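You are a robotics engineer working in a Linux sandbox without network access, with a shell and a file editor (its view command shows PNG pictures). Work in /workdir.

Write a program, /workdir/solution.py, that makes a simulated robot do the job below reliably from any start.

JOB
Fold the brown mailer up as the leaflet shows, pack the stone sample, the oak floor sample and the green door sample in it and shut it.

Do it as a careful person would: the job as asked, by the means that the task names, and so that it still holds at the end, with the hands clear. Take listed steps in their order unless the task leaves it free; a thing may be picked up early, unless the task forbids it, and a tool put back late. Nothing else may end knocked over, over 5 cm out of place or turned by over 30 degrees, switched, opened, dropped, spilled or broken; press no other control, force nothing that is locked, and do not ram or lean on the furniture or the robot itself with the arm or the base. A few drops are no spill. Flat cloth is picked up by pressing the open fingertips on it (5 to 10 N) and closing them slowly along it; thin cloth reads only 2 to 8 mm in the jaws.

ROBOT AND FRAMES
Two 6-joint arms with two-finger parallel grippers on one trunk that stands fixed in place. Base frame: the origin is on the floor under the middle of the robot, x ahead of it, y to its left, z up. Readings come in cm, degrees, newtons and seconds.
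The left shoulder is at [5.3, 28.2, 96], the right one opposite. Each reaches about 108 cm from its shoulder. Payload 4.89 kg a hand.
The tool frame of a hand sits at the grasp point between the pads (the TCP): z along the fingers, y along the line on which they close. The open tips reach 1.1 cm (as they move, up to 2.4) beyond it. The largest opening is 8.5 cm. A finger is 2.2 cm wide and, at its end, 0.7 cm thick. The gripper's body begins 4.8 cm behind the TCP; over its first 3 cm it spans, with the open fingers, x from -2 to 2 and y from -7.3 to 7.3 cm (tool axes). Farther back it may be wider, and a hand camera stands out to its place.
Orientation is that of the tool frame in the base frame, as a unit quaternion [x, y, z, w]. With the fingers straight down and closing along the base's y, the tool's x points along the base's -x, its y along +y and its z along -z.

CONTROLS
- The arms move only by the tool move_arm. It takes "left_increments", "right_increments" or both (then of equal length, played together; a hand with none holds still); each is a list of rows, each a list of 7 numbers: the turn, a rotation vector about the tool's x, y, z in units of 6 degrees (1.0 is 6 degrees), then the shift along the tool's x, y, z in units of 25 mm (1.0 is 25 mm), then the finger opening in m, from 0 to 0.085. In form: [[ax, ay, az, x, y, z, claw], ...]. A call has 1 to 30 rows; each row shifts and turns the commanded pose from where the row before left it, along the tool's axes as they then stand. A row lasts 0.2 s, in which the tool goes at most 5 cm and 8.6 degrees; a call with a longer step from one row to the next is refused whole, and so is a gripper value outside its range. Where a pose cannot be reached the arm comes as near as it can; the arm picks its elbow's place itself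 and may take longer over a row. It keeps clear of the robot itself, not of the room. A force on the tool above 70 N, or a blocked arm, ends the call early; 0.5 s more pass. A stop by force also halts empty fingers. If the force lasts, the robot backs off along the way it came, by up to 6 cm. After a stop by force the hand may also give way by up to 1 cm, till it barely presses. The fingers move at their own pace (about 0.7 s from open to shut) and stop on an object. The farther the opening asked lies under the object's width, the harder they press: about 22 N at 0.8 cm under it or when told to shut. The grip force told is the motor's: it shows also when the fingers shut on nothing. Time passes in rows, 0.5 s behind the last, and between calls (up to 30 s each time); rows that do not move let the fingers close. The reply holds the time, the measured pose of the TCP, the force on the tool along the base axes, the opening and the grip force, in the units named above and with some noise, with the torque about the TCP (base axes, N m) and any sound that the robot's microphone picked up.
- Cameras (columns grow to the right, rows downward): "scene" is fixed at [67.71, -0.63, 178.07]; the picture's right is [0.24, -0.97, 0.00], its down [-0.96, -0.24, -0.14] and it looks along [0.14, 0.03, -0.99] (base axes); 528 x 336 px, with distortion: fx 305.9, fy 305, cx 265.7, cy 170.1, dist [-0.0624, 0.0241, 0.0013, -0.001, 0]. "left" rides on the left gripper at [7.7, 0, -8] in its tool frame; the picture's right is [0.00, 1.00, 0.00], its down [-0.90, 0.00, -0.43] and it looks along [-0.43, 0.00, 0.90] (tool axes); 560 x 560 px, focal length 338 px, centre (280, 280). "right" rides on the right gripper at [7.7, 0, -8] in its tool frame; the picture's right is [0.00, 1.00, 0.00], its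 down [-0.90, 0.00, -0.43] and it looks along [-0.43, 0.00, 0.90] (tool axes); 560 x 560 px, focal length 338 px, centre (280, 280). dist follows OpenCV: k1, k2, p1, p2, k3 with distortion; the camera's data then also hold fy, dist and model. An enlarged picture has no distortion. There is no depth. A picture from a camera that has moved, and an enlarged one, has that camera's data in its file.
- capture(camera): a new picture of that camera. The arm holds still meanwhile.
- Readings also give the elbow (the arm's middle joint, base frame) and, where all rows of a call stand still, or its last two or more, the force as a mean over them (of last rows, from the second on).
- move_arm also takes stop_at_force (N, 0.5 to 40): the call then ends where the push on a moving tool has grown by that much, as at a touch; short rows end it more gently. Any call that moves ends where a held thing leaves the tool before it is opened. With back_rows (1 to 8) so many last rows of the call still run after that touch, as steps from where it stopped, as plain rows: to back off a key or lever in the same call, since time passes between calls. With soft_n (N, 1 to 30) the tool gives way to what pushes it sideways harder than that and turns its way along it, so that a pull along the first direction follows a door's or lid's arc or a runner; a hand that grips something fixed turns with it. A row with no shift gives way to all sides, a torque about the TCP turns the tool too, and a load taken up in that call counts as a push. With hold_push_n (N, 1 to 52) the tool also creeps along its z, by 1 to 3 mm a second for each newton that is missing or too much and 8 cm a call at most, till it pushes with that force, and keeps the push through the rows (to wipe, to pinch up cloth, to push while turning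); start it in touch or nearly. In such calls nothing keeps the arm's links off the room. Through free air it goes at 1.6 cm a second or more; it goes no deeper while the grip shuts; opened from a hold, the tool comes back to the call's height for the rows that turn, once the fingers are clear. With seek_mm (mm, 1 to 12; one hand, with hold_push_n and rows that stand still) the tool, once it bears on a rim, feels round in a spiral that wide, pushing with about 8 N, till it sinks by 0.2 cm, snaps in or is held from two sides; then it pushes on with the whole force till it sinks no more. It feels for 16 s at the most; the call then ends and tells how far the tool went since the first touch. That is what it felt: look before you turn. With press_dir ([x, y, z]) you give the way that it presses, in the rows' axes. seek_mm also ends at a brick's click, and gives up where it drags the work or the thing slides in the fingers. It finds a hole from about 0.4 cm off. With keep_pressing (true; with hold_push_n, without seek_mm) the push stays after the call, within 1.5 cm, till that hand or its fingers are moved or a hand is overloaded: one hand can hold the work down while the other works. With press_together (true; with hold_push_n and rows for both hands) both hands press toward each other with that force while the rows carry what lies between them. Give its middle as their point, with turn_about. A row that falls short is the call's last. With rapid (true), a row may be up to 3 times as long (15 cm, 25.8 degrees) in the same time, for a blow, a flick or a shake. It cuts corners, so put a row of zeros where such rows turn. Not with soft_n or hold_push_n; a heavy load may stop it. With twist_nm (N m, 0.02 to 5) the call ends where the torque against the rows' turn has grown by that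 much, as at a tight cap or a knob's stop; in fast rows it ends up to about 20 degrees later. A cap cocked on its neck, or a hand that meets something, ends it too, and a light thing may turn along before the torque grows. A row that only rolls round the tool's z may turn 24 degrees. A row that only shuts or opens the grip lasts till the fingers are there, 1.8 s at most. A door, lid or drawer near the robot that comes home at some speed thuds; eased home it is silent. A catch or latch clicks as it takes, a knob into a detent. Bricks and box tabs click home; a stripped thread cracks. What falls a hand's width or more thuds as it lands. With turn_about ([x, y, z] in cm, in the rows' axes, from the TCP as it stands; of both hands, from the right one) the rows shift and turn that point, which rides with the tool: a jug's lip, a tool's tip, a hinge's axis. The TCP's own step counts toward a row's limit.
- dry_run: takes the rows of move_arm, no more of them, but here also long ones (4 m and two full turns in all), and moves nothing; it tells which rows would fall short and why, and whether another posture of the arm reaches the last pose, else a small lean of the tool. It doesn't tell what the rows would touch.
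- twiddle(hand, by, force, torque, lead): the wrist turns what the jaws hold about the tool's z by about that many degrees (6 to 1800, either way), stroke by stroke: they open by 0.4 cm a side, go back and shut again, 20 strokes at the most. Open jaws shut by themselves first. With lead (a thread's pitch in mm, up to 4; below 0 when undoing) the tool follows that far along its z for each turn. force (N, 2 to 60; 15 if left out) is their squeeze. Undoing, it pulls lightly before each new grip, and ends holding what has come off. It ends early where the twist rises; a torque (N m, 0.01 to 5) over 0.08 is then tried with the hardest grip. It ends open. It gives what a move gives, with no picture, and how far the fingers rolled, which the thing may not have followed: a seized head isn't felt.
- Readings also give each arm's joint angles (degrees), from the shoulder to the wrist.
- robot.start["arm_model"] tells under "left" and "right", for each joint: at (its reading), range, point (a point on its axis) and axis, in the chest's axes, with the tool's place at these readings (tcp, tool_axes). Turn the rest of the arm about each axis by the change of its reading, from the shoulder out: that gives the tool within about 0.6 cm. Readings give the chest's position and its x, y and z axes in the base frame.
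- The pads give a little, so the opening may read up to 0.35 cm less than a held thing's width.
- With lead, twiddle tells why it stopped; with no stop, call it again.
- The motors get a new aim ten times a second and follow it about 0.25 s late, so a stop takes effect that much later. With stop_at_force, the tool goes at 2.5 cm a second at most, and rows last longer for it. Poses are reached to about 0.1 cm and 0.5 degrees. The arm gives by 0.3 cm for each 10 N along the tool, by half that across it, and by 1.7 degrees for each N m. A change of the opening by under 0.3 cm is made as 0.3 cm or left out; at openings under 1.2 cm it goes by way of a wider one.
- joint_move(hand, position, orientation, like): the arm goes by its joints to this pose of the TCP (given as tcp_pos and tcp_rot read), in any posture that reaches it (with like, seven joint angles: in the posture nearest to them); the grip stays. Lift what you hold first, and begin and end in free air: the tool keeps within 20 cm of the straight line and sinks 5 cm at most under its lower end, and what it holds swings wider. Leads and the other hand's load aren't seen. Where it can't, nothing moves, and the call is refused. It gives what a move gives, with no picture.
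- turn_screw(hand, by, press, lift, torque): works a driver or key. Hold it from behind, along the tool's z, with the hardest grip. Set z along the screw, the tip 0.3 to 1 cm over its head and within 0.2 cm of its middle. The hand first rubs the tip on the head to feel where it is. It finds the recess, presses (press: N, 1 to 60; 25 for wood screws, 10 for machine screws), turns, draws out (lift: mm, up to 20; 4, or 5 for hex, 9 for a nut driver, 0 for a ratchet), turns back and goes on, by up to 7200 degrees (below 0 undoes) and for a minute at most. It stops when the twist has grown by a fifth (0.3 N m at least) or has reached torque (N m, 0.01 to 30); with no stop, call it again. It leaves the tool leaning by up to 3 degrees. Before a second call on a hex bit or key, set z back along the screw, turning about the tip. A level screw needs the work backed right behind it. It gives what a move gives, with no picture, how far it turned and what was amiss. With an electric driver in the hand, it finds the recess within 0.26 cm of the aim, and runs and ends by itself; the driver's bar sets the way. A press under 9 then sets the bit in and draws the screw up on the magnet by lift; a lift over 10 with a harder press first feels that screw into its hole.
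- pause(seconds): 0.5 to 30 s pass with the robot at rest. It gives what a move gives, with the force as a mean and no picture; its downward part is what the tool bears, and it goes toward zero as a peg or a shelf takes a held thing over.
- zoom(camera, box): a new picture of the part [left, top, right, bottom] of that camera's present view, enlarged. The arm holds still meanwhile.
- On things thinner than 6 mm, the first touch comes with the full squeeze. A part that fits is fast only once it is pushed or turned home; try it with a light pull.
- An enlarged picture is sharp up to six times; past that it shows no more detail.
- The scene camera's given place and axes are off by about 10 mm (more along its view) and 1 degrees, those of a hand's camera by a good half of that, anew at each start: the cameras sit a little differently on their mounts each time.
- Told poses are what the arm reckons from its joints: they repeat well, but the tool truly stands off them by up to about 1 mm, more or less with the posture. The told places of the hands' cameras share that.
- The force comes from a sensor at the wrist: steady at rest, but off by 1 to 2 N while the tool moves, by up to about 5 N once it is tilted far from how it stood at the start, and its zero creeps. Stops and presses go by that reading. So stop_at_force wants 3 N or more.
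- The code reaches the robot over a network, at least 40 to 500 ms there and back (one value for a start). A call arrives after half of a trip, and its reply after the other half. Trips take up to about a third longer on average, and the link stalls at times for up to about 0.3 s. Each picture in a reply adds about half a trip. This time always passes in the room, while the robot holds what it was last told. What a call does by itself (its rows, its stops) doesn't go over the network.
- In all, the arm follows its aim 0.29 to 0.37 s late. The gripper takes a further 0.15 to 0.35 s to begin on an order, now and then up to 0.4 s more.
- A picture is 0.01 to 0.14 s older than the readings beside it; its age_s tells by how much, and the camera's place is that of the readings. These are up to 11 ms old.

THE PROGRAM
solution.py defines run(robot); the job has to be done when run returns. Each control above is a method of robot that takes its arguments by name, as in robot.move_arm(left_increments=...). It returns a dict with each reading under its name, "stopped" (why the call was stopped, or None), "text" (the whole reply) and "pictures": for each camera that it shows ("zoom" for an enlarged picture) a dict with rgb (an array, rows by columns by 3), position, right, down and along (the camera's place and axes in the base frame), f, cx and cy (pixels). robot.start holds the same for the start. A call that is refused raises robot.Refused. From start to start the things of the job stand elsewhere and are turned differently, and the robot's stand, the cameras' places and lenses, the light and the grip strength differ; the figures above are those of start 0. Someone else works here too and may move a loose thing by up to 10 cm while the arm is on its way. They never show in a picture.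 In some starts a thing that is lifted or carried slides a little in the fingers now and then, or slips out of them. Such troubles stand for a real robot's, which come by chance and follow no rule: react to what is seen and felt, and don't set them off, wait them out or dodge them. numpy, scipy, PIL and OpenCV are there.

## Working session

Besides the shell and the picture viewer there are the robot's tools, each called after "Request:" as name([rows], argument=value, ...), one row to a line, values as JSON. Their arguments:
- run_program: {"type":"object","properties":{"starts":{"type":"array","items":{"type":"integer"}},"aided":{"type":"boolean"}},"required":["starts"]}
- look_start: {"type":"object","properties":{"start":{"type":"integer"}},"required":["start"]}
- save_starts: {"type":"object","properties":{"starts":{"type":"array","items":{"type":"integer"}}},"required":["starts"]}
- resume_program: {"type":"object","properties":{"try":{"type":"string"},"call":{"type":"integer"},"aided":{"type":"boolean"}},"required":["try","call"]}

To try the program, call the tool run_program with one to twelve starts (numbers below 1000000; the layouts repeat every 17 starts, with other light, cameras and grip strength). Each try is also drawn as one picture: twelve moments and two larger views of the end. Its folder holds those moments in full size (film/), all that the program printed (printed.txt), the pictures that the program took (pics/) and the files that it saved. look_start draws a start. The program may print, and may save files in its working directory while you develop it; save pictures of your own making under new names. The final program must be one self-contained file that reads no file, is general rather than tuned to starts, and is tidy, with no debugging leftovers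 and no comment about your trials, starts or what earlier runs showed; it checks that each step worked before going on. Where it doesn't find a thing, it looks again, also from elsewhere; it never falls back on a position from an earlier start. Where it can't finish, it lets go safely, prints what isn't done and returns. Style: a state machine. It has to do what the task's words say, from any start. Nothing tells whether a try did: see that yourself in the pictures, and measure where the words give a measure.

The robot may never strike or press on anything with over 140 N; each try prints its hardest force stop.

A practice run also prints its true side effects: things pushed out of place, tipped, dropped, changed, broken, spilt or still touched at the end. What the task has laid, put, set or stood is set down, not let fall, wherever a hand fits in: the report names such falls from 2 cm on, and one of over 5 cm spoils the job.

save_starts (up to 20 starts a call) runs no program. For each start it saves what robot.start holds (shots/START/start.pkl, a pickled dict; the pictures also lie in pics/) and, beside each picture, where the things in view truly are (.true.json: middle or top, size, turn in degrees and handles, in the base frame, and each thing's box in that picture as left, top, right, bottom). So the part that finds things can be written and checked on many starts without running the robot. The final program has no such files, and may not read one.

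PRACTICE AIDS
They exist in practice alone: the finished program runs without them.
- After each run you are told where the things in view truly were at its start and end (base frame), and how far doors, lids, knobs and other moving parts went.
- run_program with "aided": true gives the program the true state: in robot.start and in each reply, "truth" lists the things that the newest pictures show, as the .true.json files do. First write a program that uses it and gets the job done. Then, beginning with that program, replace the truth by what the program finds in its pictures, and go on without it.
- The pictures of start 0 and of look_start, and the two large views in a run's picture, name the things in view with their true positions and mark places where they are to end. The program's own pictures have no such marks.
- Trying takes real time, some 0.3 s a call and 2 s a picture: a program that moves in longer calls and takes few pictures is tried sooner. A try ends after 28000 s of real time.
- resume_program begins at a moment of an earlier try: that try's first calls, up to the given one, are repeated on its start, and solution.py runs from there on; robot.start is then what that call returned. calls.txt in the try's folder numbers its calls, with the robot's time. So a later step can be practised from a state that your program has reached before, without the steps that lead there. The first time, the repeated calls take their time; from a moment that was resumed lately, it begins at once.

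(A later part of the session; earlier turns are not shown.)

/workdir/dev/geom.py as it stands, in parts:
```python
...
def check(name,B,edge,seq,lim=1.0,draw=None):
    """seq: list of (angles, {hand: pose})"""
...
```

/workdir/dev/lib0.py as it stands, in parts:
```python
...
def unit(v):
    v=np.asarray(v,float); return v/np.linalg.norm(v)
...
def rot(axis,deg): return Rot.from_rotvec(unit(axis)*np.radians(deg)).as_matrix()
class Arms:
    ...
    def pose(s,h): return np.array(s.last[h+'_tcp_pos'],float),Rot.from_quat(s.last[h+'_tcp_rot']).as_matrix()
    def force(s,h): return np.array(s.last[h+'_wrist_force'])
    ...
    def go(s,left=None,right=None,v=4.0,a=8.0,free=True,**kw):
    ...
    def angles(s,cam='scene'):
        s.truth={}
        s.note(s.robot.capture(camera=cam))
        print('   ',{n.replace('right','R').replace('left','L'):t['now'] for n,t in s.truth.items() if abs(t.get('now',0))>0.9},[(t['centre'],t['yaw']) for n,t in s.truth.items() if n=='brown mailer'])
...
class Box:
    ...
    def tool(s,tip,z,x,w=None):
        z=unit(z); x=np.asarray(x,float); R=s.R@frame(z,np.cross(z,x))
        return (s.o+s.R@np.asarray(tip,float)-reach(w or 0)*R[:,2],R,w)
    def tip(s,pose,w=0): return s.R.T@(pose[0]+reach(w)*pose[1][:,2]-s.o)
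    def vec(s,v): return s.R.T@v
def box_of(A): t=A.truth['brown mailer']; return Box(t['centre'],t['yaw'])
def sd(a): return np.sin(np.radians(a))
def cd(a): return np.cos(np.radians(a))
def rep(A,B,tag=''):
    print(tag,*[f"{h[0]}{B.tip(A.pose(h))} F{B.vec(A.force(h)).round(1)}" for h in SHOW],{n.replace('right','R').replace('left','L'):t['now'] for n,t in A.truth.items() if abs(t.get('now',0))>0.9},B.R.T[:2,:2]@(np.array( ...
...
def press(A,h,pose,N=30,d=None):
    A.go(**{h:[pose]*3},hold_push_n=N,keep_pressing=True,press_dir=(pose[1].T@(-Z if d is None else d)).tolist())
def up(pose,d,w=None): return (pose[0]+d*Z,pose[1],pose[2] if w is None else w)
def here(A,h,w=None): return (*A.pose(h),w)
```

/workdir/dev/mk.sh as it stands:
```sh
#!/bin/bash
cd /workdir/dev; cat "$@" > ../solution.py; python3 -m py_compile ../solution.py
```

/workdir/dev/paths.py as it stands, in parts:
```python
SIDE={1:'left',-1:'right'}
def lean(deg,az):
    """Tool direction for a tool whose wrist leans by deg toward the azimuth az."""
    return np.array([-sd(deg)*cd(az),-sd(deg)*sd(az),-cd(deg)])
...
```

Request:
run_program(starts=[14], aided=true)

```text
start 14: the program ran to its end; ended at 32 s after 23 calls; force stops 0; side effects: mailer left inner is still touched; picture: runs/015_start14/film.png
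truly, at the start (base frame, cm): brown mailer middle [88.9, 8.2, 74.1], turned 101.0 degrees; stone sample middle [67.0, 38.3, 74.9], turned 35.0 degrees; brown mailer inside top [88.5, 8.1, 74.3], turned 101.0 degrees; oak floor sample middle [72.9, -37.1, 74.8], turned 125.0 degrees; green door sample middle [77.8, 42.3, 74.8], turned 27.0 degrees; brown mailer left lid wing middle [72.9, -6.3, 74.1], turned to 0.0 degrees (shut 90.0, open 0.0); brown mailer tuck flap middle [62.2, 2.8, 74.1], turned to -0.0 degrees (shut 90.0, open 0.0); brown mailer lid middle [70.8, 4.5, 74.1], turned to -0.0 degrees (shut 90.0, open 0.0); brown mailer right lid wing middle [68.6, 15.3, 74.1], turned to 0.0 degrees (shut 90.0, open 0.0); brown mailer left back ear middle [82.3, -5.7, 74.1], turned to 0.0 degrees (shut 90.0, open 0.0); brown mailer right back ear middle [77.5, 18.3, 74.1], turned to 0.0 degrees (shut 90.0, open 0.0); brown mailer right inner wall middle [85.0, 27.7, 74.1], turned to 0.0 degrees (shut 90.0, open 0.0); brown mailer right wall top middle [85.7, 24.3, 74.1], turned to 0.0 degrees (shut 90.0, open 0.0); brown mailer right outer wall middle [86.3, 20.9, 74.1], turned to 0.0 degrees (shut 90.0, open 0.0); brown mailer back wall middle [79.8, 6.3, 74.1], turned to -0.0 degrees (shut 90.0, open 0.0); brown mailer left inner wall middle [92.8, -11.4, 74.1], turned to 0.0 degrees (shut 90.0, open 0.0)
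truly, at the end (base frame, cm): brown mailer middle [70.2, 0.8, 74.2], turned 96.0 degrees; stone sample middle [67.0, 38.3, 74.9], turned 35.0 degrees; brown mailer inside top [69.8, 0.8, 74.3], turned 96.0 degrees; oak floor sample middle [72.9, -37.1, 74.8], turned 125.0 degrees; green door sample middle [77.8, 42.3, 74.8], turned 27.0 degrees; brown mailer left inner wall middle [72.2, -19.0, 74.1], turned to 0.2 degrees (shut 90.0, open 0.0); brown mailer left wall top middle [71.9, -15.6, 74.1], turned to -0.1 degrees (shut 90.0, open 0.0); brown mailer lid middle [51.8, -1.1, 74.1], turned to -0.1 degrees (shut 90.0, open 0.0); brown mailer left outer wall middle [71.5, -12.1, 74.2], turned to -0.1 degrees (shut 90.0, open 0.0); brown mailer back wall middle [60.9, -0.1, 74.2], turned to -0.0 degrees (shut 90.0, open 0.0); brown mailer tuck flap middle [43.1, -2.0, 74.1], turned to 0.0 degrees (shut 90.0, open 0.0); brown mailer left front ear middle [80.6, -10.4, 74.2], turned to 0.0 degrees (shut 90.0, open 0.0); brown mailer left back ear middle [62.3, -12.3, 74.2], turned to 0.1 degrees (shut 90.0, open 0.0); brown mailer left lid wing middle [52.9, -12.1, 74.1], turned to 0.0 degrees (shut 90.0, open 0.0); brown mailer right lid wing middle [50.6, 9.9, 74.1], turned to 0.0 degrees (shut 90.0, open 0.0); brown mailer right back ear middle [59.8, 12.1, 74.2], turned to 0.1 degrees (shut 90.0, open 0.0)
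truly, parts that move: brown mailer left lid wing turns from 90 (shut) to 0 (open) degrees: 0 at the start, 0 to 0 on the way, 0 at the end; brown mailer tuck flap turns from 90 (shut) to 0 (open) degrees: -0 at the start, -0 to -0 on the way, 0 at the end; brown mailer lid turns from 90 (shut) to 0 (open) degrees: -0 at the start, -0.1 to -0 on the way, -0.1 at the end; brown mailer right lid wing turns from 90 (shut) to 0 (open) degrees: 0 at the start, 0 to 0 on the way, 0 at the end; brown mailer left back ear turns from 90 (shut) to 0 (open) degrees: 0 at the start, 0 to 0.1 on the way, 0.1 at the end; brown mailer right back ear turns from 90 (shut) to 0 (open) degrees: 0 at the start, 0 to 0.1 on the way, 0.1 at the end; brown mailer right inner wall turns from 90 (shut) to 0 (open) degrees: 0 at the start, 0 to 0 on the way, 0 at the end; brown mailer right wall top turns from 90 (shut) to 0 (open) degrees: 0 at the start, 0 to 0 on the way, 0 at the end
    {} [([88.9, 8.2, 74.1], 101.0)]
pressed l[ 0.09  1.93 -0.97] F[ 3.8  3.4 16. ] r[-21.38  36.43  21.33] F[ 0.  -0.3  0.7] {} [0. 0.]
slid l[ 0.14  1.59 -1.43] F[ 2.5 -5.7 16.6] r[-19.75  10.25  21.31] F[ 0.2 -0.6  0.3] {} [ 0.9 -2.8]
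{'name': 'brown mailer', 'centre': [70.3, 0.9, 74.1], 'size': [19.6, 12.3, 0.3], 'yaw': 96.0, 'tilt': 0, 'foot_top_z': [74.0, 74.3]}
    {} [([70.2, 0.8, 74.2], 96.0)]
held l[ 2.92 32.78 12.97] F[-1.5 -2.3  0.1] r[-19.31   0.02  -0.84] F[ 0.8  6.6 26.6] {} [0. 0.]
 l[ 2.55 31.71 11.23] F[-2.3 -2.3 -0.4] r[-19.31   0.    -0.84] F[ 0.5  5.6 26.4] {} [0. 0.]
lift l[ 2.59 31.71 11.31] F[-2.3 -2.3 -0.1] r[-19.31   0.    -0.84] F[ 1.1  5.5 26.4] {} [0. 0.]
lift l[ 2.6  31.71 11.31] F[-2.4 -2.3 -0.2] r[-19.31   0.    -0.84] F[ 1.   5.7 26.4] {} [0. 0.]
lift l[ 2.6  31.71 11.3 ] F[-2.3 -2.3 -0.2] r[-19.31   0.    -0.84] F[ 1.   5.6 26.3] {} [0. 0.]
lift l[ 2.6  31.71 11.3 ] F[-2.2 -2.4 -0.3] r[-19.31   0.    -0.84] F[ 0.9  5.6 26.5] {} [0. 0.]
off l[ 2.6  31.71 11.31] F[-2.3 -2.3  0. ] r[-19.31   0.    -0.84] F[ 1.2  5.7 26.3] {} [0. 0.]
40 l[ 2.6  31.71 11.31] F[-2.2 -2.3 -0.3] r[-19.31   0.    -0.84] F[ 1.   5.5 26.4] {} [0. 0.]
60 l[ 2.6  31.71 11.31] F[-2.4 -2.4 -0.3] r[-19.31   0.    -0.84] F[ 1.   5.6 26.4] {} [0. 0.]
80 l[ 2.55 31.67 11.25] F[-2.3 -2.3 -0.1] r[-19.31   0.    -0.84] F[ 0.8  5.4 26.3] {} [0. 0.]
100 l[ 2.55 31.67 11.26] F[-2.2 -2.2 -0.2] r[-19.31   0.    -0.84] F[ 0.9  5.4 26.3] {} [0. 0.]
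120 l[ 2.59 31.47 11.17] F[-2.4 -2.  -0.5] r[-19.31   0.    -0.84] F[ 1.   5.6 26.4] {} [0. 0.]
130 l[ 2.58 31.4  11.23] F[-2.3 -2.  -0.7] r[-19.31   0.    -0.84] F[ 0.7  5.4 26.4] {} [0. 0.]
138 l[0.06 1.82 4.35] F[-1.1 -0.9 -0.6] r[-19.31  -0.01  -0.84] F[ 0.9  5.2 26. ] {} [0. 0.]
off l[ 0.04 15.92  5.88] F[-2.1 -2.6 -0.5] r[-19.31  -0.01  -0.84] F[ 1.   5.2 26.2] {} [0. 0.]
    {} [([70.2, 0.8, 74.2], 96.0)]
```

```bash
cd /workdir; cut -c1-260 runs/015_start14/calls.txt | head -14; ls runs/015_start14 runs/015_start14/film
```

```text
1 0.1 s capture
2 3.6 s move_arm
3 4.9 s move_arm
4 8.0 s move_arm
5 9.2 s move_arm
6 9.3 s capture
7 13.4 s move_arm
8 14.9 s move_arm
9 15.8 s move_arm
10 16.6 s move_arm
11 17.5 s move_arm
12 18.4 s move_arm
13 19.3 s move_arm
14 20.1 s move_arm
runs/015_start14:
calls.txt
film
film.png
pics
printed.txt
solution.py

runs/015_start14/film:
00_0s.png
01_0s.png
02_8s.png
03_8s.png
04_9s.png
05_15s.png
06_20s.png
07_25s.png
08_32s.png
09_32s.png
10_32s.png
11_32s.png
```

View /workdir/runs/015_start14/film.png

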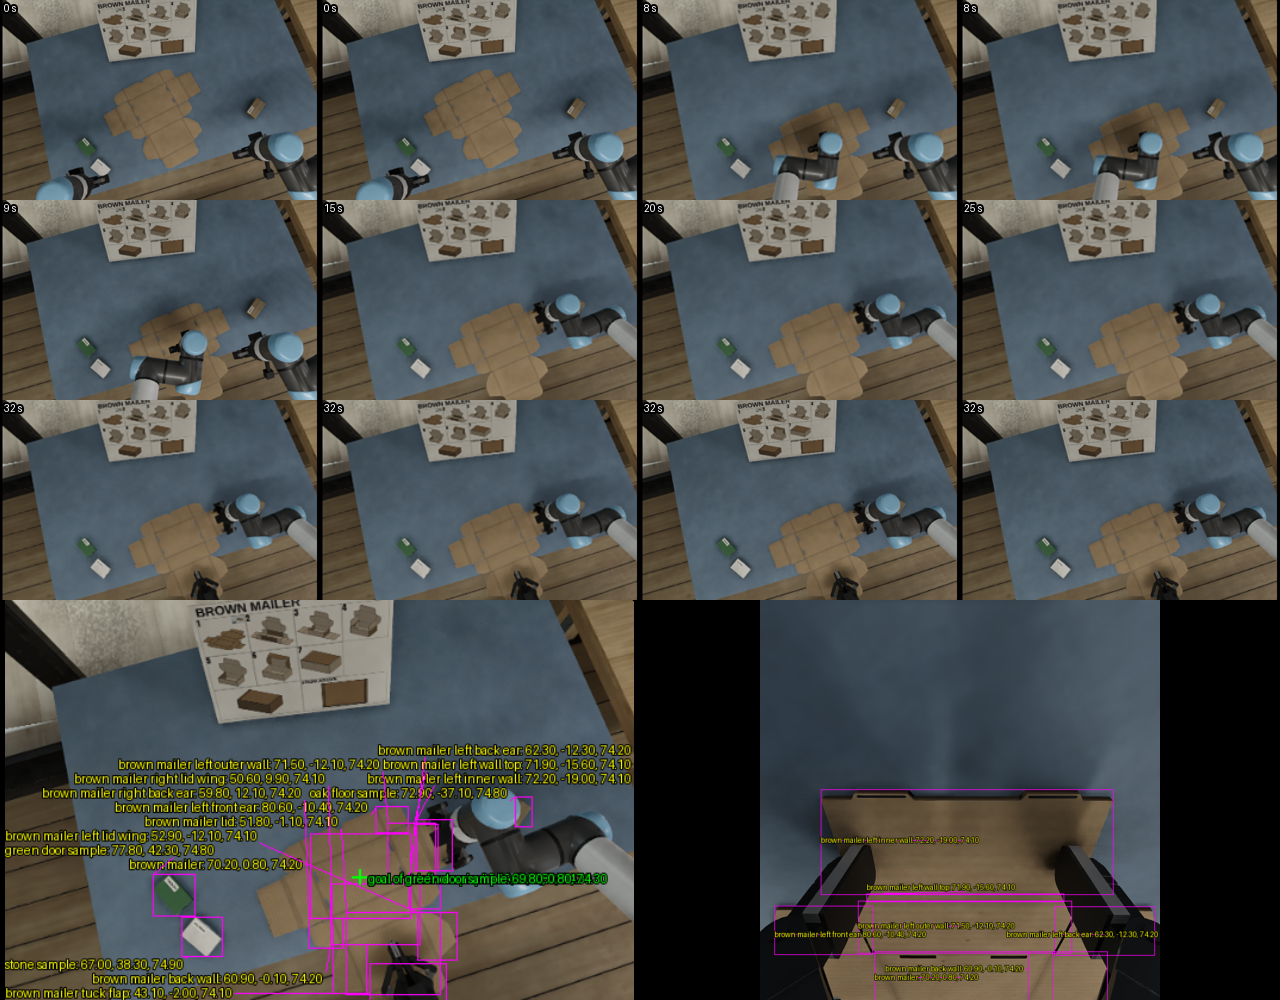

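```bash
cd /workdir; cat > dev/e4.py <<'E'
DN=[0,0,-1]
def trial(A,tag,pts,w,N,d,ang,cam=[0,1,0],v=1.5,a=4):
    B=box_of(A); c=B.o+B.R@np.r_[np.mean(list(pts.values()),0),0]
    T=Box(c+np.r_[d,0]+rot(Z,ang)@(B.o-c),A.truth['brown mailer']['yaw']+ang)
    P=lambda F,z,h:F.tool([*pts[h],z],DN,cam,w)
    A.go(**{h:[P(B,6,h),P(B,6,h),P(B,6,h),P(B,.8,h)] for h in pts})
    A.go(**{h:[P(B,.8,h)]*4 for h in pts},hold_push_n=N,keep_pressing=True)
    s=lambda:[(round(B.tip(A.pose(h),w)[2],2),A.last[h+'_gripper_width'],B.vec(A.force(h)).round(1).tolist(),A.last[h+'_torque'][2]) for h in pts]
    s0=s()
    A.go(**{h:[P(T,.8,h)] for h in pts},v=v,a=a,free=False,hold_push_n=N)
    s1=s()
    A.go(**{h:[P(T,7,h)] for h in pts},free=False)
    E=box_of(A); print(tag,s0,s1,'err',(E.o+E.R@B.R.T@(c-B.o)-c-np.r_[d,0])[:2],np.degrees(Rot.from_matrix(E.R@T.R.T).as_rotvec()[2]).round(1))
def run(robot):
    A=Arms(robot); A.angles('scene')
    trial(A,'shut',{'left':(0,4)},0,12,(-12,-3),0)
    trial(A,'open8 rot',{'left':(0,0)},8.5,8,(0,0),-30)
    trial(A,'open8 tr',{'left':(0,0)},8.5,8,(0,-6),0)
    trial(A,'open6 rot',{'left':(0,0)},6,10,(0,0),30)
    trial(A,'open8 side',{'left':(13,0)},8.5,6,(0,0),-20,[1,0,0])
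    trial(A,'open8 inner',{'left':(19.5,0)},8,6,(0,0),20,[1,0,0])
    trial(A,'two',{'left':(14,0),'right':(-14,0)},0,10,(-3,0),-30)
    trial(A,'two',{'left':(14,0),'right':(-14,0)},0,6,(0,0),30,v=3,a=8)
    A.angles('scene')
E
dev/mk.sh lib0.py paths.py e4.py
```

```text
(no output)
```

Request:
run_program(starts=[14], aided=true)

```text
start 14: the program ran to its end; ended at 57 s after 34 calls; force stops 0; side effects: none; picture: runs/016_start14/film.png
truly, at the start (base frame, cm): brown mailer middle [88.9, 8.2, 74.1], turned 101.0 degrees; stone sample middle [67.0, 38.3, 74.9], turned 35.0 degrees; brown mailer inside top [88.5, 8.1, 74.3], turned 101.0 degrees; oak floor sample middle [72.9, -37.1, 74.8], turned 125.0 degrees; green door sample middle [77.8, 42.3, 74.8], turned 27.0 degrees; brown mailer left lid wing middle [72.9, -6.3, 74.1], turned to 0.0 degrees (shut 90.0, open 0.0); brown mailer tuck flap middle [62.2, 2.8, 74.1], turned to -0.0 degrees (shut 90.0, open 0.0); brown mailer lid middle [70.8, 4.5, 74.1], turned to -0.0 degrees (shut 90.0, open 0.0); brown mailer right lid wing middle [68.6, 15.3, 74.1], turned to 0.0 degrees (shut 90.0, open 0.0); brown mailer left back ear middle [82.3, -5.7, 74.1], turned to 0.0 degrees (shut 90.0, open 0.0); brown mailer right back ear middle [77.5, 18.3, 74.1], turned to 0.0 degrees (shut 90.0, open 0.0); brown mailer right inner wall middle [85.0, 27.7, 74.1], turned to 0.0 degrees (shut 90.0, open 0.0); brown mailer right wall top middle [85.7, 24.3, 74.1], turned to 0.0 degrees (shut 90.0, open 0.0); brown mailer right outer wall middle [86.3, 20.9, 74.1], turned to 0.0 degrees (shut 90.0, open 0.0); brown mailer back wall middle [79.8, 6.3, 74.1], turned to -0.0 degrees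 (shut 90.0, open 0.0); brown mailer left inner wall middle [92.8, -11.4, 74.1], turned to 0.0 degrees (shut 90.0, open 0.0)
truly, at the end (base frame, cm): brown mailer middle [77.4, 1.6, 74.2], turned 95.0 degrees; stone sample middle [67.0, 38.3, 74.9], turned 35.0 degrees; brown mailer inside top [77.0, 1.6, 74.3], turned 95.0 degrees; oak floor sample middle [72.9, -37.1, 74.8], turned 125.0 degrees; green door sample middle [77.8, 42.3, 74.8], turned 27.0 degrees; brown mailer right outer wall middle [76.2, 14.6, 74.1], turned to 0.0 degrees (shut 90.0, open 0.0); brown mailer right wall top middle [75.9, 18.0, 74.2], turned to 0.1 degrees (shut 90.0, open 0.0); brown mailer left outer wall middle [78.6, -11.3, 74.2], turned to -0.0 degrees (shut 90.0, open 0.0); brown mailer left wall top middle [78.9, -14.8, 74.2], turned to 0.1 degrees (shut 90.0, open 0.0); brown mailer left front ear middle [87.7, -9.8, 74.2], turned to 0.0 degrees (shut 90.0, open 0.0); brown mailer right back ear middle [67.2, 13.0, 74.2], turned to 0.1 degrees (shut 90.0, open 0.0); brown mailer right inner wall middle [75.6, 21.4, 74.2], turned to 0.0 degrees (shut 90.0, open 0.0); brown mailer left inner wall middle [79.2, -18.2, 74.2], turned to 0.0 degrees (shut 90.0, open 0.0); brown mailer right front ear middle [85.4, 14.6, 74.2], turned to 0.0 degrees (shut 90.0, open 0.0); brown mailer left back ear middle [69.4, -11.4, 74.2], turned to 0.1 degrees (shut 90.0, open 0.0); brown mailer front wall middle [86.7, 2.4, 74.2], turned to 0.0 degrees (shut 90.0, open 0.0)
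truly, parts that move: brown mailer left lid wing turns from 90 (shut) to 0 (open) degrees: 0 at the start, 0 to 0 on the way, 0 at the end; brown mailer tuck flap turns from 90 (shut) to 0 (open) degrees: -0 at the start, -0 to -0 on the way, 0 at the end; brown mailer lid turns from 90 (shut) to 0 (open) degrees: -0 at the start, -0 to -0 on the way, 0 at the end; brown mailer right lid wing turns from 90 (shut) to 0 (open) degrees: 0 at the start, 0 to 0 on the way, 0 at the end; brown mailer left back ear turns from 90 (shut) to 0 (open) degrees: 0 at the start, 0 to 0.1 on the way, 0.1 at the end; brown mailer right back ear turns from 90 (shut) to 0 (open) degrees: 0 at the start, 0 to 0.1 on the way, 0.1 at the end; brown mailer right inner wall turns from 90 (shut) to 0 (open) degrees: 0 at the start, 0 to 0 on the way, 0 at the end; brown mailer right wall top turns from 90 (shut) to 0 (open) degrees: 0 at the start, 0 to 0.1 on the way, 0.1 at the end
    {} [([88.9, 8.2, 74.1], 101.0)]
shut [(np.float64(0.36), 0.0, [1.9, 3.2, 13.2], 0.0)] [(np.float64(0.34), 0.0, [0.1, -5.8, 11.9], 0.01)] err [3.01 0.73] 1.0
open8 rot [(np.float64(0.33), 8.57, [1.2, 1.6, 7.7], 0.01)] [(np.float64(0.33), 8.57, [0.1, 0.2, 6.8], 0.18)] err [-0.2  0.1] 30.0
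STOP stopped in row 2 (left hand): the held thing left the tool; the comman
open8 tr [(np.float64(0.33), 8.57, [1.6, 2.0, 9.0], 0.03)] [(np.float64(0.28), 8.64, [2.3, -1.5, 8.1], -0.03)] err [0.  2.1] -1.0
open6 rot [(np.float64(0.33), 6.07, [0.5, 3.6, 11.3], 0.04)] [(np.float64(0.35), 6.05, [1.3, -2.7, 8.2], -0.09)] err [-0.1 -0.2] -30.0
open8 side [(np.float64(0.34), 8.57, [1.4, 1.6, 7.6], -0.01)] [(np.float64(0.35), 8.57, [-0.4, -0.2, 7.1], 0.2)] err [0.12 0.24] 19.0
open8 inner [(np.float64(0.35), 8.04, [0.5, 0.1, 6.4], -0.02)] [(np.float64(0.37), 8.04, [0.5, -0.9, 4.2], -0.11)] err [ 0.1 -0.2] -20.0
two [(np.float64(0.33), 0.0, [1.3, 2.2, 10.3], -0.02), (np.float64(0.35), 0.0, [-0.6, 2.6, 11.7], 0.02)] [(np.float64(0.38), 0.0, [0.9, 4.1, 9.4], 0.04), (np.float64(0.36), 0.0, [-0.7, -4.6, 8.5], -0.01)] err [ 1.2 -0.3] 9.0
two [(np.float64(0.37), 0.0, [0.3, 1.6, 6.2], 0.01), (np.float64(0.36), 0.0, [-0.4, 1.0, 7.6], 0.0)] [(np.float64(0.36), 0.0, [-0.3, -4.1, 7.0], 0.0), (np.float64(0.37), 0.0, [0.0, 2.0, 5.0], 0.02)] err [-0.4 -0.1] -14.0
    {} [([77.4, 1.6, 74.2], 95.0)]
```

```bash
cd /workdir
cat > dev/s1.py <<'E'
DN=np.array([0,0,-1.])
def wrap(a): return (a+180)%360-180
def yaw_of(B): return np.degrees(np.arctan2(B.R[1,0],B.R[0,0]))
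def slanted(B,tip,deg,az,w=0):
    return B.tool(tip,lean(deg,az),[cd(az),sd(az),0],w)
def slide_to(A,goal,yaw,N=18):
    W=Box([0,0],0)
    for _ in range(6):
        B=box_of(A); c=B.o+B.R@[0,6,0]; turn=wrap(yaw-yaw_of(B)); d=np.r_[goal,74]-c
        print('slide',d,turn)
        if abs(turn)<6 and np.linalg.norm(d)<2: return
        turn=np.clip(turn*1.2,-60,60); d=d*1.1
        def P(t,s,z): 
            a=90+turn*(t-.5); p=c+d*t+s*11*np.array([cd(a),sd(a),0])
            return W.tool([p[0],p[1],z],DN,rot(Z,turn*t)@rot(Z,-turn/2)@[-1,0,0],0)
        A.go(left=[P(0,1,6),P(0,1,.7)],right=[P(0,-1,6),P(0,-1,.7)])
        A.go(left=[P(0,1,.7)]*3,right=[P(0,-1,.7)]*3,hold_push_n=N,keep_pressing=True)
        ts=np.linspace(0,1,7)[1:]
        A.go(left=[P(t,1,.7) for t in ts],right=[P(t,-1,.7) for t in ts],v=1.2,free=False,hold_push_n=N)
        A.go(left=[P(1,1,7)],right=[P(1,-1,7)],free=False)
def flip(A,B,h,edge,az,r,N=12,to=62):
    o=np.array([cd(az),sd(az),0]); e=np.r_[edge,0]
    P=lambda d,z:slanted(B,e+o*(1.1+d)+z*Z,0,az)
    A.go(**{h:[P(.8,.6)]}); A.go(**{h:[P(.8,-.5)]},v=.2,stop_at_force=4)
    z=B.tip(A.pose(h))[2]+.03
    A.go(**{h:[P(.8,z+.5),P(.8,z)]},v=1); A.go(**{h:[P(.2,z)]}); d=.2; f0=A.force(h)
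    for k in range(9):
        d-=.15; A.go(**{h:[P(d,z)]},free=False); f=B.vec(A.force(h)-f0)@o; print('   push',round(d,2),round(z,2),f.round(1))
        if f>N or d<-.7: break
    A.go(**{h:[P(d-r*(1-cd(a)),z+r*sd(a)) for a in np.linspace(0,to,9)[1:]]},v=2,free=False); rep(A,B,'flipped')
    A.go(**{h:[P(1.5,z+r*sd(to))]},v=1.5,free=False); rep(A,B,'released')
def on_wall(B,s,x,th,r,L):
    az=90*s; xt=np.array([0,s*cd(L),-sd(L)])
    c=np.array([x,s*(6.15+r*cd(th)+.15*sd(th)),.15+r*sd(th)-.15*cd(th)])
    return slanted(B,c+1.1*xt,L,az)
def back_wall(A,n):
    B=box_of(A); hb,hf=SIDE[-n],SIDE[n]
    hold=lambda y,z,L=30:slanted(B,[0,y,z],L,-90)
    A.go(**{hf:[hold(-3,6),hold(-3,1.2)],hb:[slanted(B,[0,32,6],0,90),slanted(B,[0,32,2],0,90)]})
    press(A,hf,hold(-3,1.2),30)
    flip(A,B,hb,[0,30.1],90,5.7,N=8)
    W=lambda y,z,L=45:slanted(B,[0,y,z],L,90)
    A.go(**{hb:[W(33,4),W(33,1.05),W(29,1.05)]},v=2); rep(A,B,'under')
    for y,z in ((26,7),(21,12.5),(15,15),(12.5,9)):
        A.go(**{hb:[W(y,z)]},v=2); rep(A,B,(y,z))
    for th in (60,80,100):
        A.go(**{hb:[on_wall(B,1,0,th,4.5,45)]},v=2); rep(A,B,th)
    A.go(**{hb:[W(14,3)]},v=2); rep(A,B,'off')
    A.go(**{hf:[hold(-3,3),hold(-11,3,42),hold(-11,1.3,42)]},free=False)
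    press(A,hf,hold(-11,1.3,42),30)
    for th in (70,90,110,125,132,138,142):
        A.go(**{hb:[on_wall(B,1,0,th,np.interp(th,[70,110,140],[4.2,3.8,4.2]),np.interp(th,[90,130],[45,30]))]},v=1.5); rep(A,B,th)
    A.angles()
    A.go(**{hb:[W(7,4.5,40),W(14,4,45)]},v=2); rep(A,B,'off')
    A.go(**{hf:[hold(-11,5,42)]},free=False)
E
cat > dev/e4.py <<'E'
def run(robot):
    global SHOW; SHOW=['right']
    A=Arms(robot); A.angles('scene'); edge=57
    slide_to(A,[edge+11,0],180)
    A.go(left=[up(here(A,'left',0),10)],right=[up(here(A,'right',0),10)]); A.angles()
    back_wall(A,1)
E
dev/mk.sh lib0.py paths.py s1.py e4.py
```

```text
(no output)
```

Request:
run_program(starts=[14], aided=true)

```text
start 14: the program ran to its end; ended at 69 s after 48 calls; force stops 0; side effects: none; picture: runs/017_start14/film.png
truly, at the start (base frame, cm): brown mailer middle [88.9, 8.2, 74.1], turned 101.0 degrees; stone sample middle [67.0, 38.3, 74.9], turned 35.0 degrees; brown mailer inside top [88.5, 8.1, 74.3], turned 101.0 degrees; oak floor sample middle [72.9, -37.1, 74.8], turned 125.0 degrees; green door sample middle [77.8, 42.3, 74.8], turned 27.0 degrees; brown mailer left lid wing middle [72.9, -6.3, 74.1], turned to 0.0 degrees (shut 90.0, open 0.0); brown mailer tuck flap middle [62.2, 2.8, 74.1], turned to -0.0 degrees (shut 90.0, open 0.0); brown mailer lid middle [70.8, 4.5, 74.1], turned to -0.0 degrees (shut 90.0, open 0.0); brown mailer right lid wing middle [68.6, 15.3, 74.1], turned to 0.0 degrees (shut 90.0, open 0.0); brown mailer left back ear middle [82.3, -5.7, 74.1], turned to 0.0 degrees (shut 90.0, open 0.0); brown mailer right back ear middle [77.5, 18.3, 74.1], turned to 0.0 degrees (shut 90.0, open 0.0); brown mailer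 right inner wall middle [85.0, 27.7, 74.1], turned to 0.0 degrees (shut 90.0, open 0.0); brown mailer right wall top middle [85.7, 24.3, 74.1], turned to 0.0 degrees (shut 90.0, open 0.0); brown mailer right outer wall middle [86.3, 20.9, 74.1], turned to 0.0 degrees (shut 90.0, open 0.0); brown mailer back wall middle [79.8, 6.3, 74.1], turned to -0.0 degrees (shut 90.0, open 0.0); brown mailer left inner wall middle [92.8, -11.4, 74.1], turned to 0.0 degrees (shut 90.0, open 0.0)
truly, at the end (base frame, cm): brown mailer middle [69.2, 6.7, 74.2], turned 175.0 degrees; stone sample middle [67.0, 38.3, 74.9], turned 35.0 degrees; brown mailer inside top [69.2, 6.3, 74.3], turned 175.0 degrees; oak floor sample middle [72.9, -37.1, 74.8], turned 125.0 degrees; green door sample middle [77.8, 42.3, 74.8], turned 27.0 degrees; brown mailer front wall middle [70.1, 16.0, 74.2], turned to -0.0 degrees (shut 90.0, open 0.0); brown mailer lid middle [67.5, -11.6, 74.2], turned to 0.0 degrees (shut 90.0, open 0.0); brown mailer back wall middle [68.3, -2.6, 74.2], turned to 0.0 degrees (shut 90.0, open 0.0); brown mailer tuck flap middle [66.7, -20.4, 74.2], turned to -0.2 degrees (shut 90.0, open 0.0); brown mailer right lid wing middle [56.5, -10.7, 74.2], turned to 0.1 degrees (shut 90.0, open 0.0); brown mailer left lid wing middle [78.5, -12.8, 74.2], turned to 0.1 degrees (shut 90.0, open 0.0); brown mailer right front ear middle [57.9, 17.0, 74.2], turned to 0.0 degrees (shut 90.0, open 0.0); brown mailer left front ear middle [82.2, 14.7, 74.2], turned to 0.1 degrees (shut 90.0, open 0.0); brown mailer right back ear middle [56.2, -1.3, 74.2], turned to 0.1 degrees (shut 90.0, open 0.0); brown mailer left back ear middle [80.5, -3.6, 74.2], turned to 0.1 degrees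 (shut 90.0, open 0.0); brown mailer right outer wall middle [56.3, 7.9, 74.2], turned to 0.0 degrees (shut 90.0, open 0.0)
truly, parts that move: brown mailer left lid wing turns from 90 (shut) to 0 (open) degrees: 0 at the start, 0 to 0.1 on the way, 0.1 at the end; brown mailer tuck flap turns from 90 (shut) to 0 (open) degrees: -0 at the start, -0.2 to -0 on the way, -0.2 at the end; brown mailer lid turns from 90 (shut) to 0 (open) degrees: -0 at the start, -0.1 to -0 on the way, 0 at the end; brown mailer right lid wing turns from 90 (shut) to 0 (open) degrees: 0 at the start, 0 to 0.1 on the way, 0.1 at the end; brown mailer left back ear turns from 90 (shut) to 0 (open) degrees: 0 at the start, 0 to 0.1 on the way, 0.1 at the end; brown mailer right back ear turns from 90 (shut) to 0 (open) degrees: 0 at the start, 0 to 0.1 on the way, 0.1 at the end; brown mailer right inner wall turns from 90 (shut) to 0 (open) degrees: 0 at the start, 0 to 0 on the way, 0 at the end; brown mailer right wall top turns from 90 (shut) to 0 (open) degrees: 0 at the start, 0 to 0 on the way, 0 at the end
    {} [([88.9, 8.2, 74.1], 101.0)]
slide [-15.01  -7.06   0.  ] 79.0
slide [-0.48 -1.    0.  ] 28.0
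slide [-0.36 -0.06  0.  ] 8.0
slide [-0.38 -0.02  0.  ] 5.0
    {} [([68.9, 6.0, 74.2], 175.0)]
STOP stopped in row 5 (right hand): the force on the tool changed by as muc
   push 0.05 0.1 0.3
   push -0.1 0.1 2.5
   push -0.25 0.1 7.5
   push -0.4 0.1 10.5
flipped r[-0.02 27.77  5.15] F[-0.3 -0.1 -0.2] {} [-0.16 -0.52]
released r[ 0.02 32.68  5.07] F[-0.5 -0.2  0.4] {} [-0.16 -0.52]
under r[ 0.07 29.01  1.09] F[ 1.1 -2.2  0.6] {} [-0.16 -0.52]
(26, 7) r[-0.01 26.04  7.03] F[ 0.9 -2.8  0.5] {} [-0.16 -0.52]
(21, 12.5) r[ 0.04 20.92 12.5 ] F[ 1.2 -3.   1.1] {} [-0.26 -0.52]
(15, 15) r[-0.04 15.1  15.  ] F[ 1.1 -2.9  1. ] {} [-0.26 -0.52]
(12.5, 9) r[ 0.03 12.42  8.99] F[ 1.4 -3.   1.4] {} [-0.26 -0.52]
60 r[0.02 9.27 3.17] F[ 1.1 -2.7  0.5] {} [-0.26 -0.52]
80 r[0.03 7.8  3.85] F[ 1.  -3.1  0.6] {} [-0.26 -0.52]
100 r[-0.02  6.27  3.79] F[ 1.4 -2.9  0.3] {} [-0.26 -0.52]
off r[ 0.   14.09  2.98] F[ 1.2 -3.1  0.5] {} [-0.26 -0.52]
70 r[0.   8.47 3.24] F[ 1.  -2.8  1.2] {} [-0.25 -0.62]
90 r[-0.05  7.12  3.4 ] F[ 1.2 -3.1  0.7] {} [-0.25 -0.62]
110 r[0.02 5.88 3.08] F[ 0.9 -2.8  0.6] {} [-0.25 -0.62]
125 r[-0.    4.92  3.03] F[ 0.3 -2.2  0.9] {} [-0.25 -0.62]
132 r[0.02 4.48 2.71] F[ 0.9 -1.7  0.5] {} [-0.25 -0.62]
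138 r[-0.04  4.12  2.47] F[ 0.4 -2.   1. ] {} [-0.25 -0.62]
142 r[0.   3.88 2.28] F[ 0.7 -1.9  0.9] {} [-0.25 -0.62]
    {} [([69.2, 6.6, 74.2], 175.0)]
off r[-0.02 13.95  4.01] F[ 0.9 -3.   1. ] {} [-0.25 -0.62]
```

```bash
cd /workdir; python3 - <<'E'
s=open('dev/s1.py').read()
s=s[:s.index('def flip')]
s+='''
def touching(B,c,normal,deg,az,cam=None):
    z=lean(deg,az); x=np.array([cd(deg)*cd(az),cd(deg)*sd(az),-sd(deg)]) if cam is None else unit(cam-z*(cam@z)); y=np.cross(z,x)
    k=lambda a:np.clip(a@normal/.15,-1,1)
    return B.tool(np.asarray(c)+1.1*k(x)*x+.75*k(y)*y,z,x,0)
def on_wall(B,n,s,th,xc,gap=0):
    u=np.array([0,s*cd(th),sd(th)]); nn=np.array([0,s*sd(th),-cd(th)])
    x=np.interp(th,[25,70],[7.3,xc]); az=np.interp(th,[0,45,90],[0,25,48]); L=np.interp(th,[0,45,90,138],[92,90,75,52])
    return touching(B,np.array([n*x,s*6.15,.15])+4.6*u+(.15+gap)*nn,nn,L,np.degrees(np.arctan2(s*sd(az),n*cd(az))))
def wall_hold(B,n,s,z):
    return slanted(B,[n*1,-4.5,z+.55],30,-90) if s>0 else slanted(B,[-n*3,1.5,z],0,-90)
def wall(A,n,s):
    B=box_of(A); hp,hh=SIDE[-n*s],SIDE[n*s]
    p=on_wall(B,n,s,0,0,1.5); out=B.R@[0,s,0]; near=B.R@[n,0,0]
    q=(p[0]+near*10,p[1],0)
    A.go(**{hh:[wall_hold(B,n,s,12),wall_hold(B,n,s,.7)],hp:[up(q,14),up(q,10)]})
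    press(A,hh,wall_hold(B,n,s,.7),35)
    A.go(**{hp:[q,p]}); rep(A,B,'under')
    for ths in ((0,15,30),(45,60,75,90),(105,120),(130,),(136,),(142,)):
        A.go(**{hp:[on_wall(B,n,s,t,3 if s>0 else 6) for t in ths]},v=1.5); rep(A,B,ths[-1])
    A.angles()
    A.go(**{hp:[on_wall(B,n,s,t,3 if s>0 else 6,g) for t,g in ((120,0),(90,0),(70,3))]},v=2); rep(A,B,'off')
    A.go(**{hh:[wall_hold(B,n,s,9)]},free=False)
    p=here(A,hp,0); A.go(**{hp:[(p[0]+8*out+4*near+10*Z,p[1],0)]})
'''
open('dev/s1.py','w').write(s)
E
cat > /tmp/c1.py <<'E'
for f in ('lib0','geom','paths','s1'): exec(open(f'/workdir/dev/{f}.py').read())
for edge in (57,67):
    B=Box([edge+4.5,3],180); print('== edge',edge)
    check('back',B,edge,[({'back':t},{'right':on_wall(B,1,1,t,3),'left':wall_hold(B,1,1,.3)}) for t in range(0,141,10)],draw=[0,9,14] if edge==57 else None)
    check('front',B,edge,[({'back':80,'front':t},{'left':on_wall(B,1,-1,t,6),'right':wall_hold(B,1,-1,.3)}) for t in range(0,141,10)])
E
python3 /tmp/c1.py
```

```text
== edge 57
back {'right UNREACH': (-5.26, 3), 'r.pad-back': (-0.04, 10), 'r.pad-lid': (0.24, 12), 'r.pad-bear1': (0.09, 0), 'r.link-back': (0.05, 4), 'r.link-bear1': (-0.15, 0), 'r.link-outer1': (-0.01, 0), 'r.link-top1': (0.06, 0), 'r.link-inner1': (0.08, 0), 'r.link-wing1': (0.19, 2), 'r.body-bear1': (0.48, 4), 'r.body-outer1': (0.73, 0), 'r.body-top1': (0.73, 0), 'l.pad-base': (-0.0, 14), 'l.pad-front': (0.56, 14), 'r.pad-wing1': (0.44, 1), 'r.link-lid': (0.54, 5), 'r.body-wing1': (0.84, 5), 'l.body-lid': (-0.06, 14), 'l.body-tuck': (-0.14, 14), 'l.link-lid': (0.66, 14), 'l.link-tuck': (0.7, 14)}
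     left elbow>=110 J4 152..152 J5 60..60 J6 -81..-81
     right elbow>=102 J4 216..273 J5 52..128 J6 -20..0
front {'left UNREACH': (-10.08, 3), 'l.pad-front': (-0.04, 10), 'l.pad-fear1': (0.09, 0), 'l.link-front': (0.24, 3), 'l.link-fear1': (-0.15, 0), 'l.link-outer1': (-0.01, 0), 'l.link-top1': (0.06, 0), 'l.link-inner1': (0.08, 0), 'l.body-fear1': (0.74, 0), 'l.body-outer1': (0.73, 0), 'l.body-top1': (0.73, 0), 'r.pad-base': (-0.0, 14), 'r.wrist-tuck': (-0.14, 0), 'r.link-front': (0.76, 14)}
     left elbow>=109 J4 221..273 J5 43..120 J6 -25..0
     right elbow>=82 J4 128..128 J5 90..90 J6 116..116
== edge 67
back {'r.pad-back': (-0.04, 10), 'r.pad-lid': (0.24, 12), 'r.pad-bear1': (0.09, 0), 'r.link-back': (0.05, 4), 'r.link-bear1': (-0.15, 0), 'r.link-outer1': (-0.01, 0), 'r.link-top1': (0.06, 0), 'r.link-inner1': (0.08, 0), 'r.link-wing1': (0.19, 2), 'r.body-bear1': (0.48, 4), 'r.body-outer1': (0.73, 0), 'r.body-top1': (0.73, 0), 'l.pad-base': (-0.0, 14), 'l.pad-front': (0.56, 14), 'r.pad-wing1': (0.44, 1), 'r.link-lid': (0.54, 5), 'r.body-wing1': (0.84, 5), 'l.body-lid': (-0.06, 14), 'l.body-tuck': (-0.14, 14), 'l.link-lid': (0.66, 14), 'l.link-tuck': (0.7, 14)}
     left elbow>=92 J4 141..141 J5 60..60 J6 -82..-82
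     right elbow>=93 J4 204..272 J5 50..121 J6 -22..0
front {'left UNREACH': (-2.28, 3), 'l.pad-front': (-0.04, 10), 'l.pad-fear1': (0.09, 0), 'l.link-front': (0.24, 3), 'l.link-fear1': (-0.15, 0), 'l.link-outer1': (-0.01, 0), 'l.link-top1': (0.06, 0), 'l.link-inner1': (0.08, 0), 'l.body-fear1': (0.74, 0), 'l.body-outer1': (0.73, 0), 'l.body-top1': (0.73, 0), 'r.pad-base': (-0.0, 14), 'r.wrist-tuck': (-0.09, 0), 'r.link-front': (0.76, 14)}
     left elbow>=99 J4 209..273 J5 44..113 J6 -27..0
     right elbow>=62 J4 118..118 J5 90..90 J6 113..113
```

View /tmp/a.png

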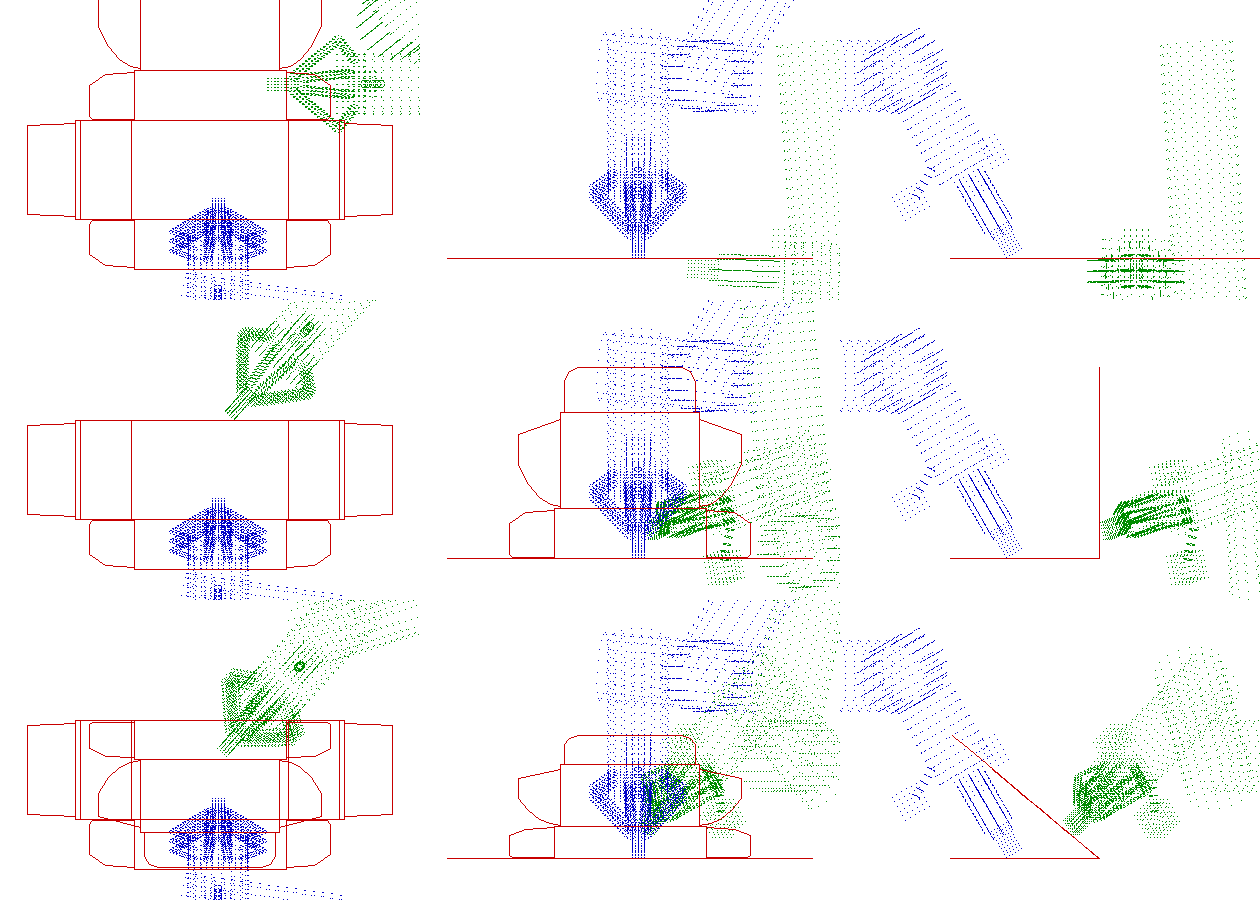

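```bash
cd /workdir; python3 - <<'E'
s=open('dev/s1.py').read()
s=s.replace("az=np.interp(th,[0,45,90],[0,25,48]); L=np.interp(th,[0,45,90,138],[92,90,75,52])","az=np.interp(th,[0,45,90],[12,35,52]); L=np.interp(th,[0,45,90,138],[70,70,65,50])")
s=s.replace("slanted(B,[n*1,-4.5,z+.55],30,-90) if s>0 else slanted(B,[-n*3,1.5,z],0,-90)","slanted(B,[n*1,-4.7,z+.65],36,-90) if s>0 else slanted(B,[-n*2,2.5,z+.4],20,-90-n*25)")
s=s.replace("p=on_wall(B,n,s,0,0,1.5)","p=on_wall(B,n,s,0,0,5)")
open('dev/s1.py','w').write(s)
E
sed -i 's/Box(\[edge+4.5,3\]/Box([edge+4.5,0]/' /tmp/c1.py; sed -i 's/draw=\[0,9,14\] if edge==57 else None/lim=.5/; s/range(0,141,10)\])$/range(0,141,10)],lim=.8)/' /tmp/c1.py; python3 /tmp/c1.py
cat > dev/e4.py <<'E'
def run(robot):
    global SHOW; SHOW=['left','right']
    A=Arms(robot); A.angles('scene'); edge=57
    slide_to(A,[edge+4.5,-6],180)
    A.go(left=[up(here(A,'left',0),10)],right=[up(here(A,'right',0),10)]); A.angles()
    wall(A,1,1); A.angles()
    wall(A,1,-1); A.angles()
E
sed -i 's/if abs(turn)<6 and np.linalg.norm(d)<2: return/if abs(turn)<4 and abs(d[0])<.5 and abs(d[1])<2: return/; s/turn=np.clip(turn\*1.2,-60,60); d=d\*1.1/turn=np.clip(turn*1.25+2*np.sign(turn),-60,60); d=d*1.05/' dev/s1.py; dev/mk.sh lib0.py paths.py s1.py e4.py
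```

```text
== edge 57
back {'r.pad-back': (-0.14, 0), 'r.pad-lid': (-0.11, 1), 'r.pad-bear1': (-0.13, 1), 'r.link-back': (-0.15, 4), 'r.link-bear1': (-0.15, 2), 'r.link-wing1': (-0.15, 1), 'l.pad-base': (0.0, 0), 'l.pad-front': (0.43, 0), 'r.pad-wing1': (-0.14, 2), 'r.body-wing1': (-0.15, 2), 'r.link-lid': (-0.12, 5), 'l.body-lid': (0.03, 14), 'l.body-tuck': (-0.15, 14)}
     left elbow>=110 J4 155..155 J5 54..54 J6 -79..-79
     right elbow>=124 J4 211..270 J5 47..103 J6 -27..5
front {'l.pad-front': (-0.14, 0), 'l.pad-fear1': (-0.13, 1), 'l.link-front': (-0.15, 4), 'l.link-fear1': (-0.15, 2), 'l.link-top1': (0.61, 0), 'r.pad-base': (0.02, 0), 'r.wrist-tuck': (0.17, 0), 'r.link-front': (0.13, 14)}
     left elbow>=126 J4 214..270 J5 48..103 J6 -27..5
     right elbow>=69 J4 105..105 J5 102..102 J6 145..145
== edge 67
back {'r.pad-back': (-0.14, 0), 'r.pad-lid': (-0.11, 1), 'r.pad-bear1': (-0.13, 1), 'r.link-back': (-0.15, 4), 'r.link-bear1': (-0.15, 2), 'r.link-wing1': (-0.15, 1), 'l.pad-base': (0.0, 0), 'l.pad-front': (0.43, 0), 'r.pad-wing1': (-0.14, 2), 'r.body-wing1': (-0.15, 2), 'r.link-lid': (-0.12, 5), 'l.body-lid': (0.03, 14), 'l.body-tuck': (-0.15, 14)}
     left elbow>=92 J4 144..144 J5 54..54 J6 -81..-81
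     right elbow>=109 J4 199..255 J5 47..97 J6 -29..3
front {'l.pad-front': (-0.14, 0), 'l.pad-fear1': (-0.13, 1), 'l.link-front': (-0.15, 4), 'l.link-fear1': (-0.15, 2), 'l.link-top1': (0.61, 0), 'r.pad-base': (0.02, 0), 'r.wrist-tuck': (0.19, 0), 'r.link-front': (0.13, 14)}
     left elbow>=113 J4 202..255 J5 47..97 J6 -29..3
     right elbow>=45 J4 93..93 J5 103..103 J6 142..142
```

```bash
cd /workdir; sed -i 's/\[70,70,65,50\]/[65,66,63,50]/; s/\[12,35,52\]/[18,38,52]/' dev/s1.py; dev/mk.sh lib0.py paths.py s1.py e4.py
```

```text
(no output)
```

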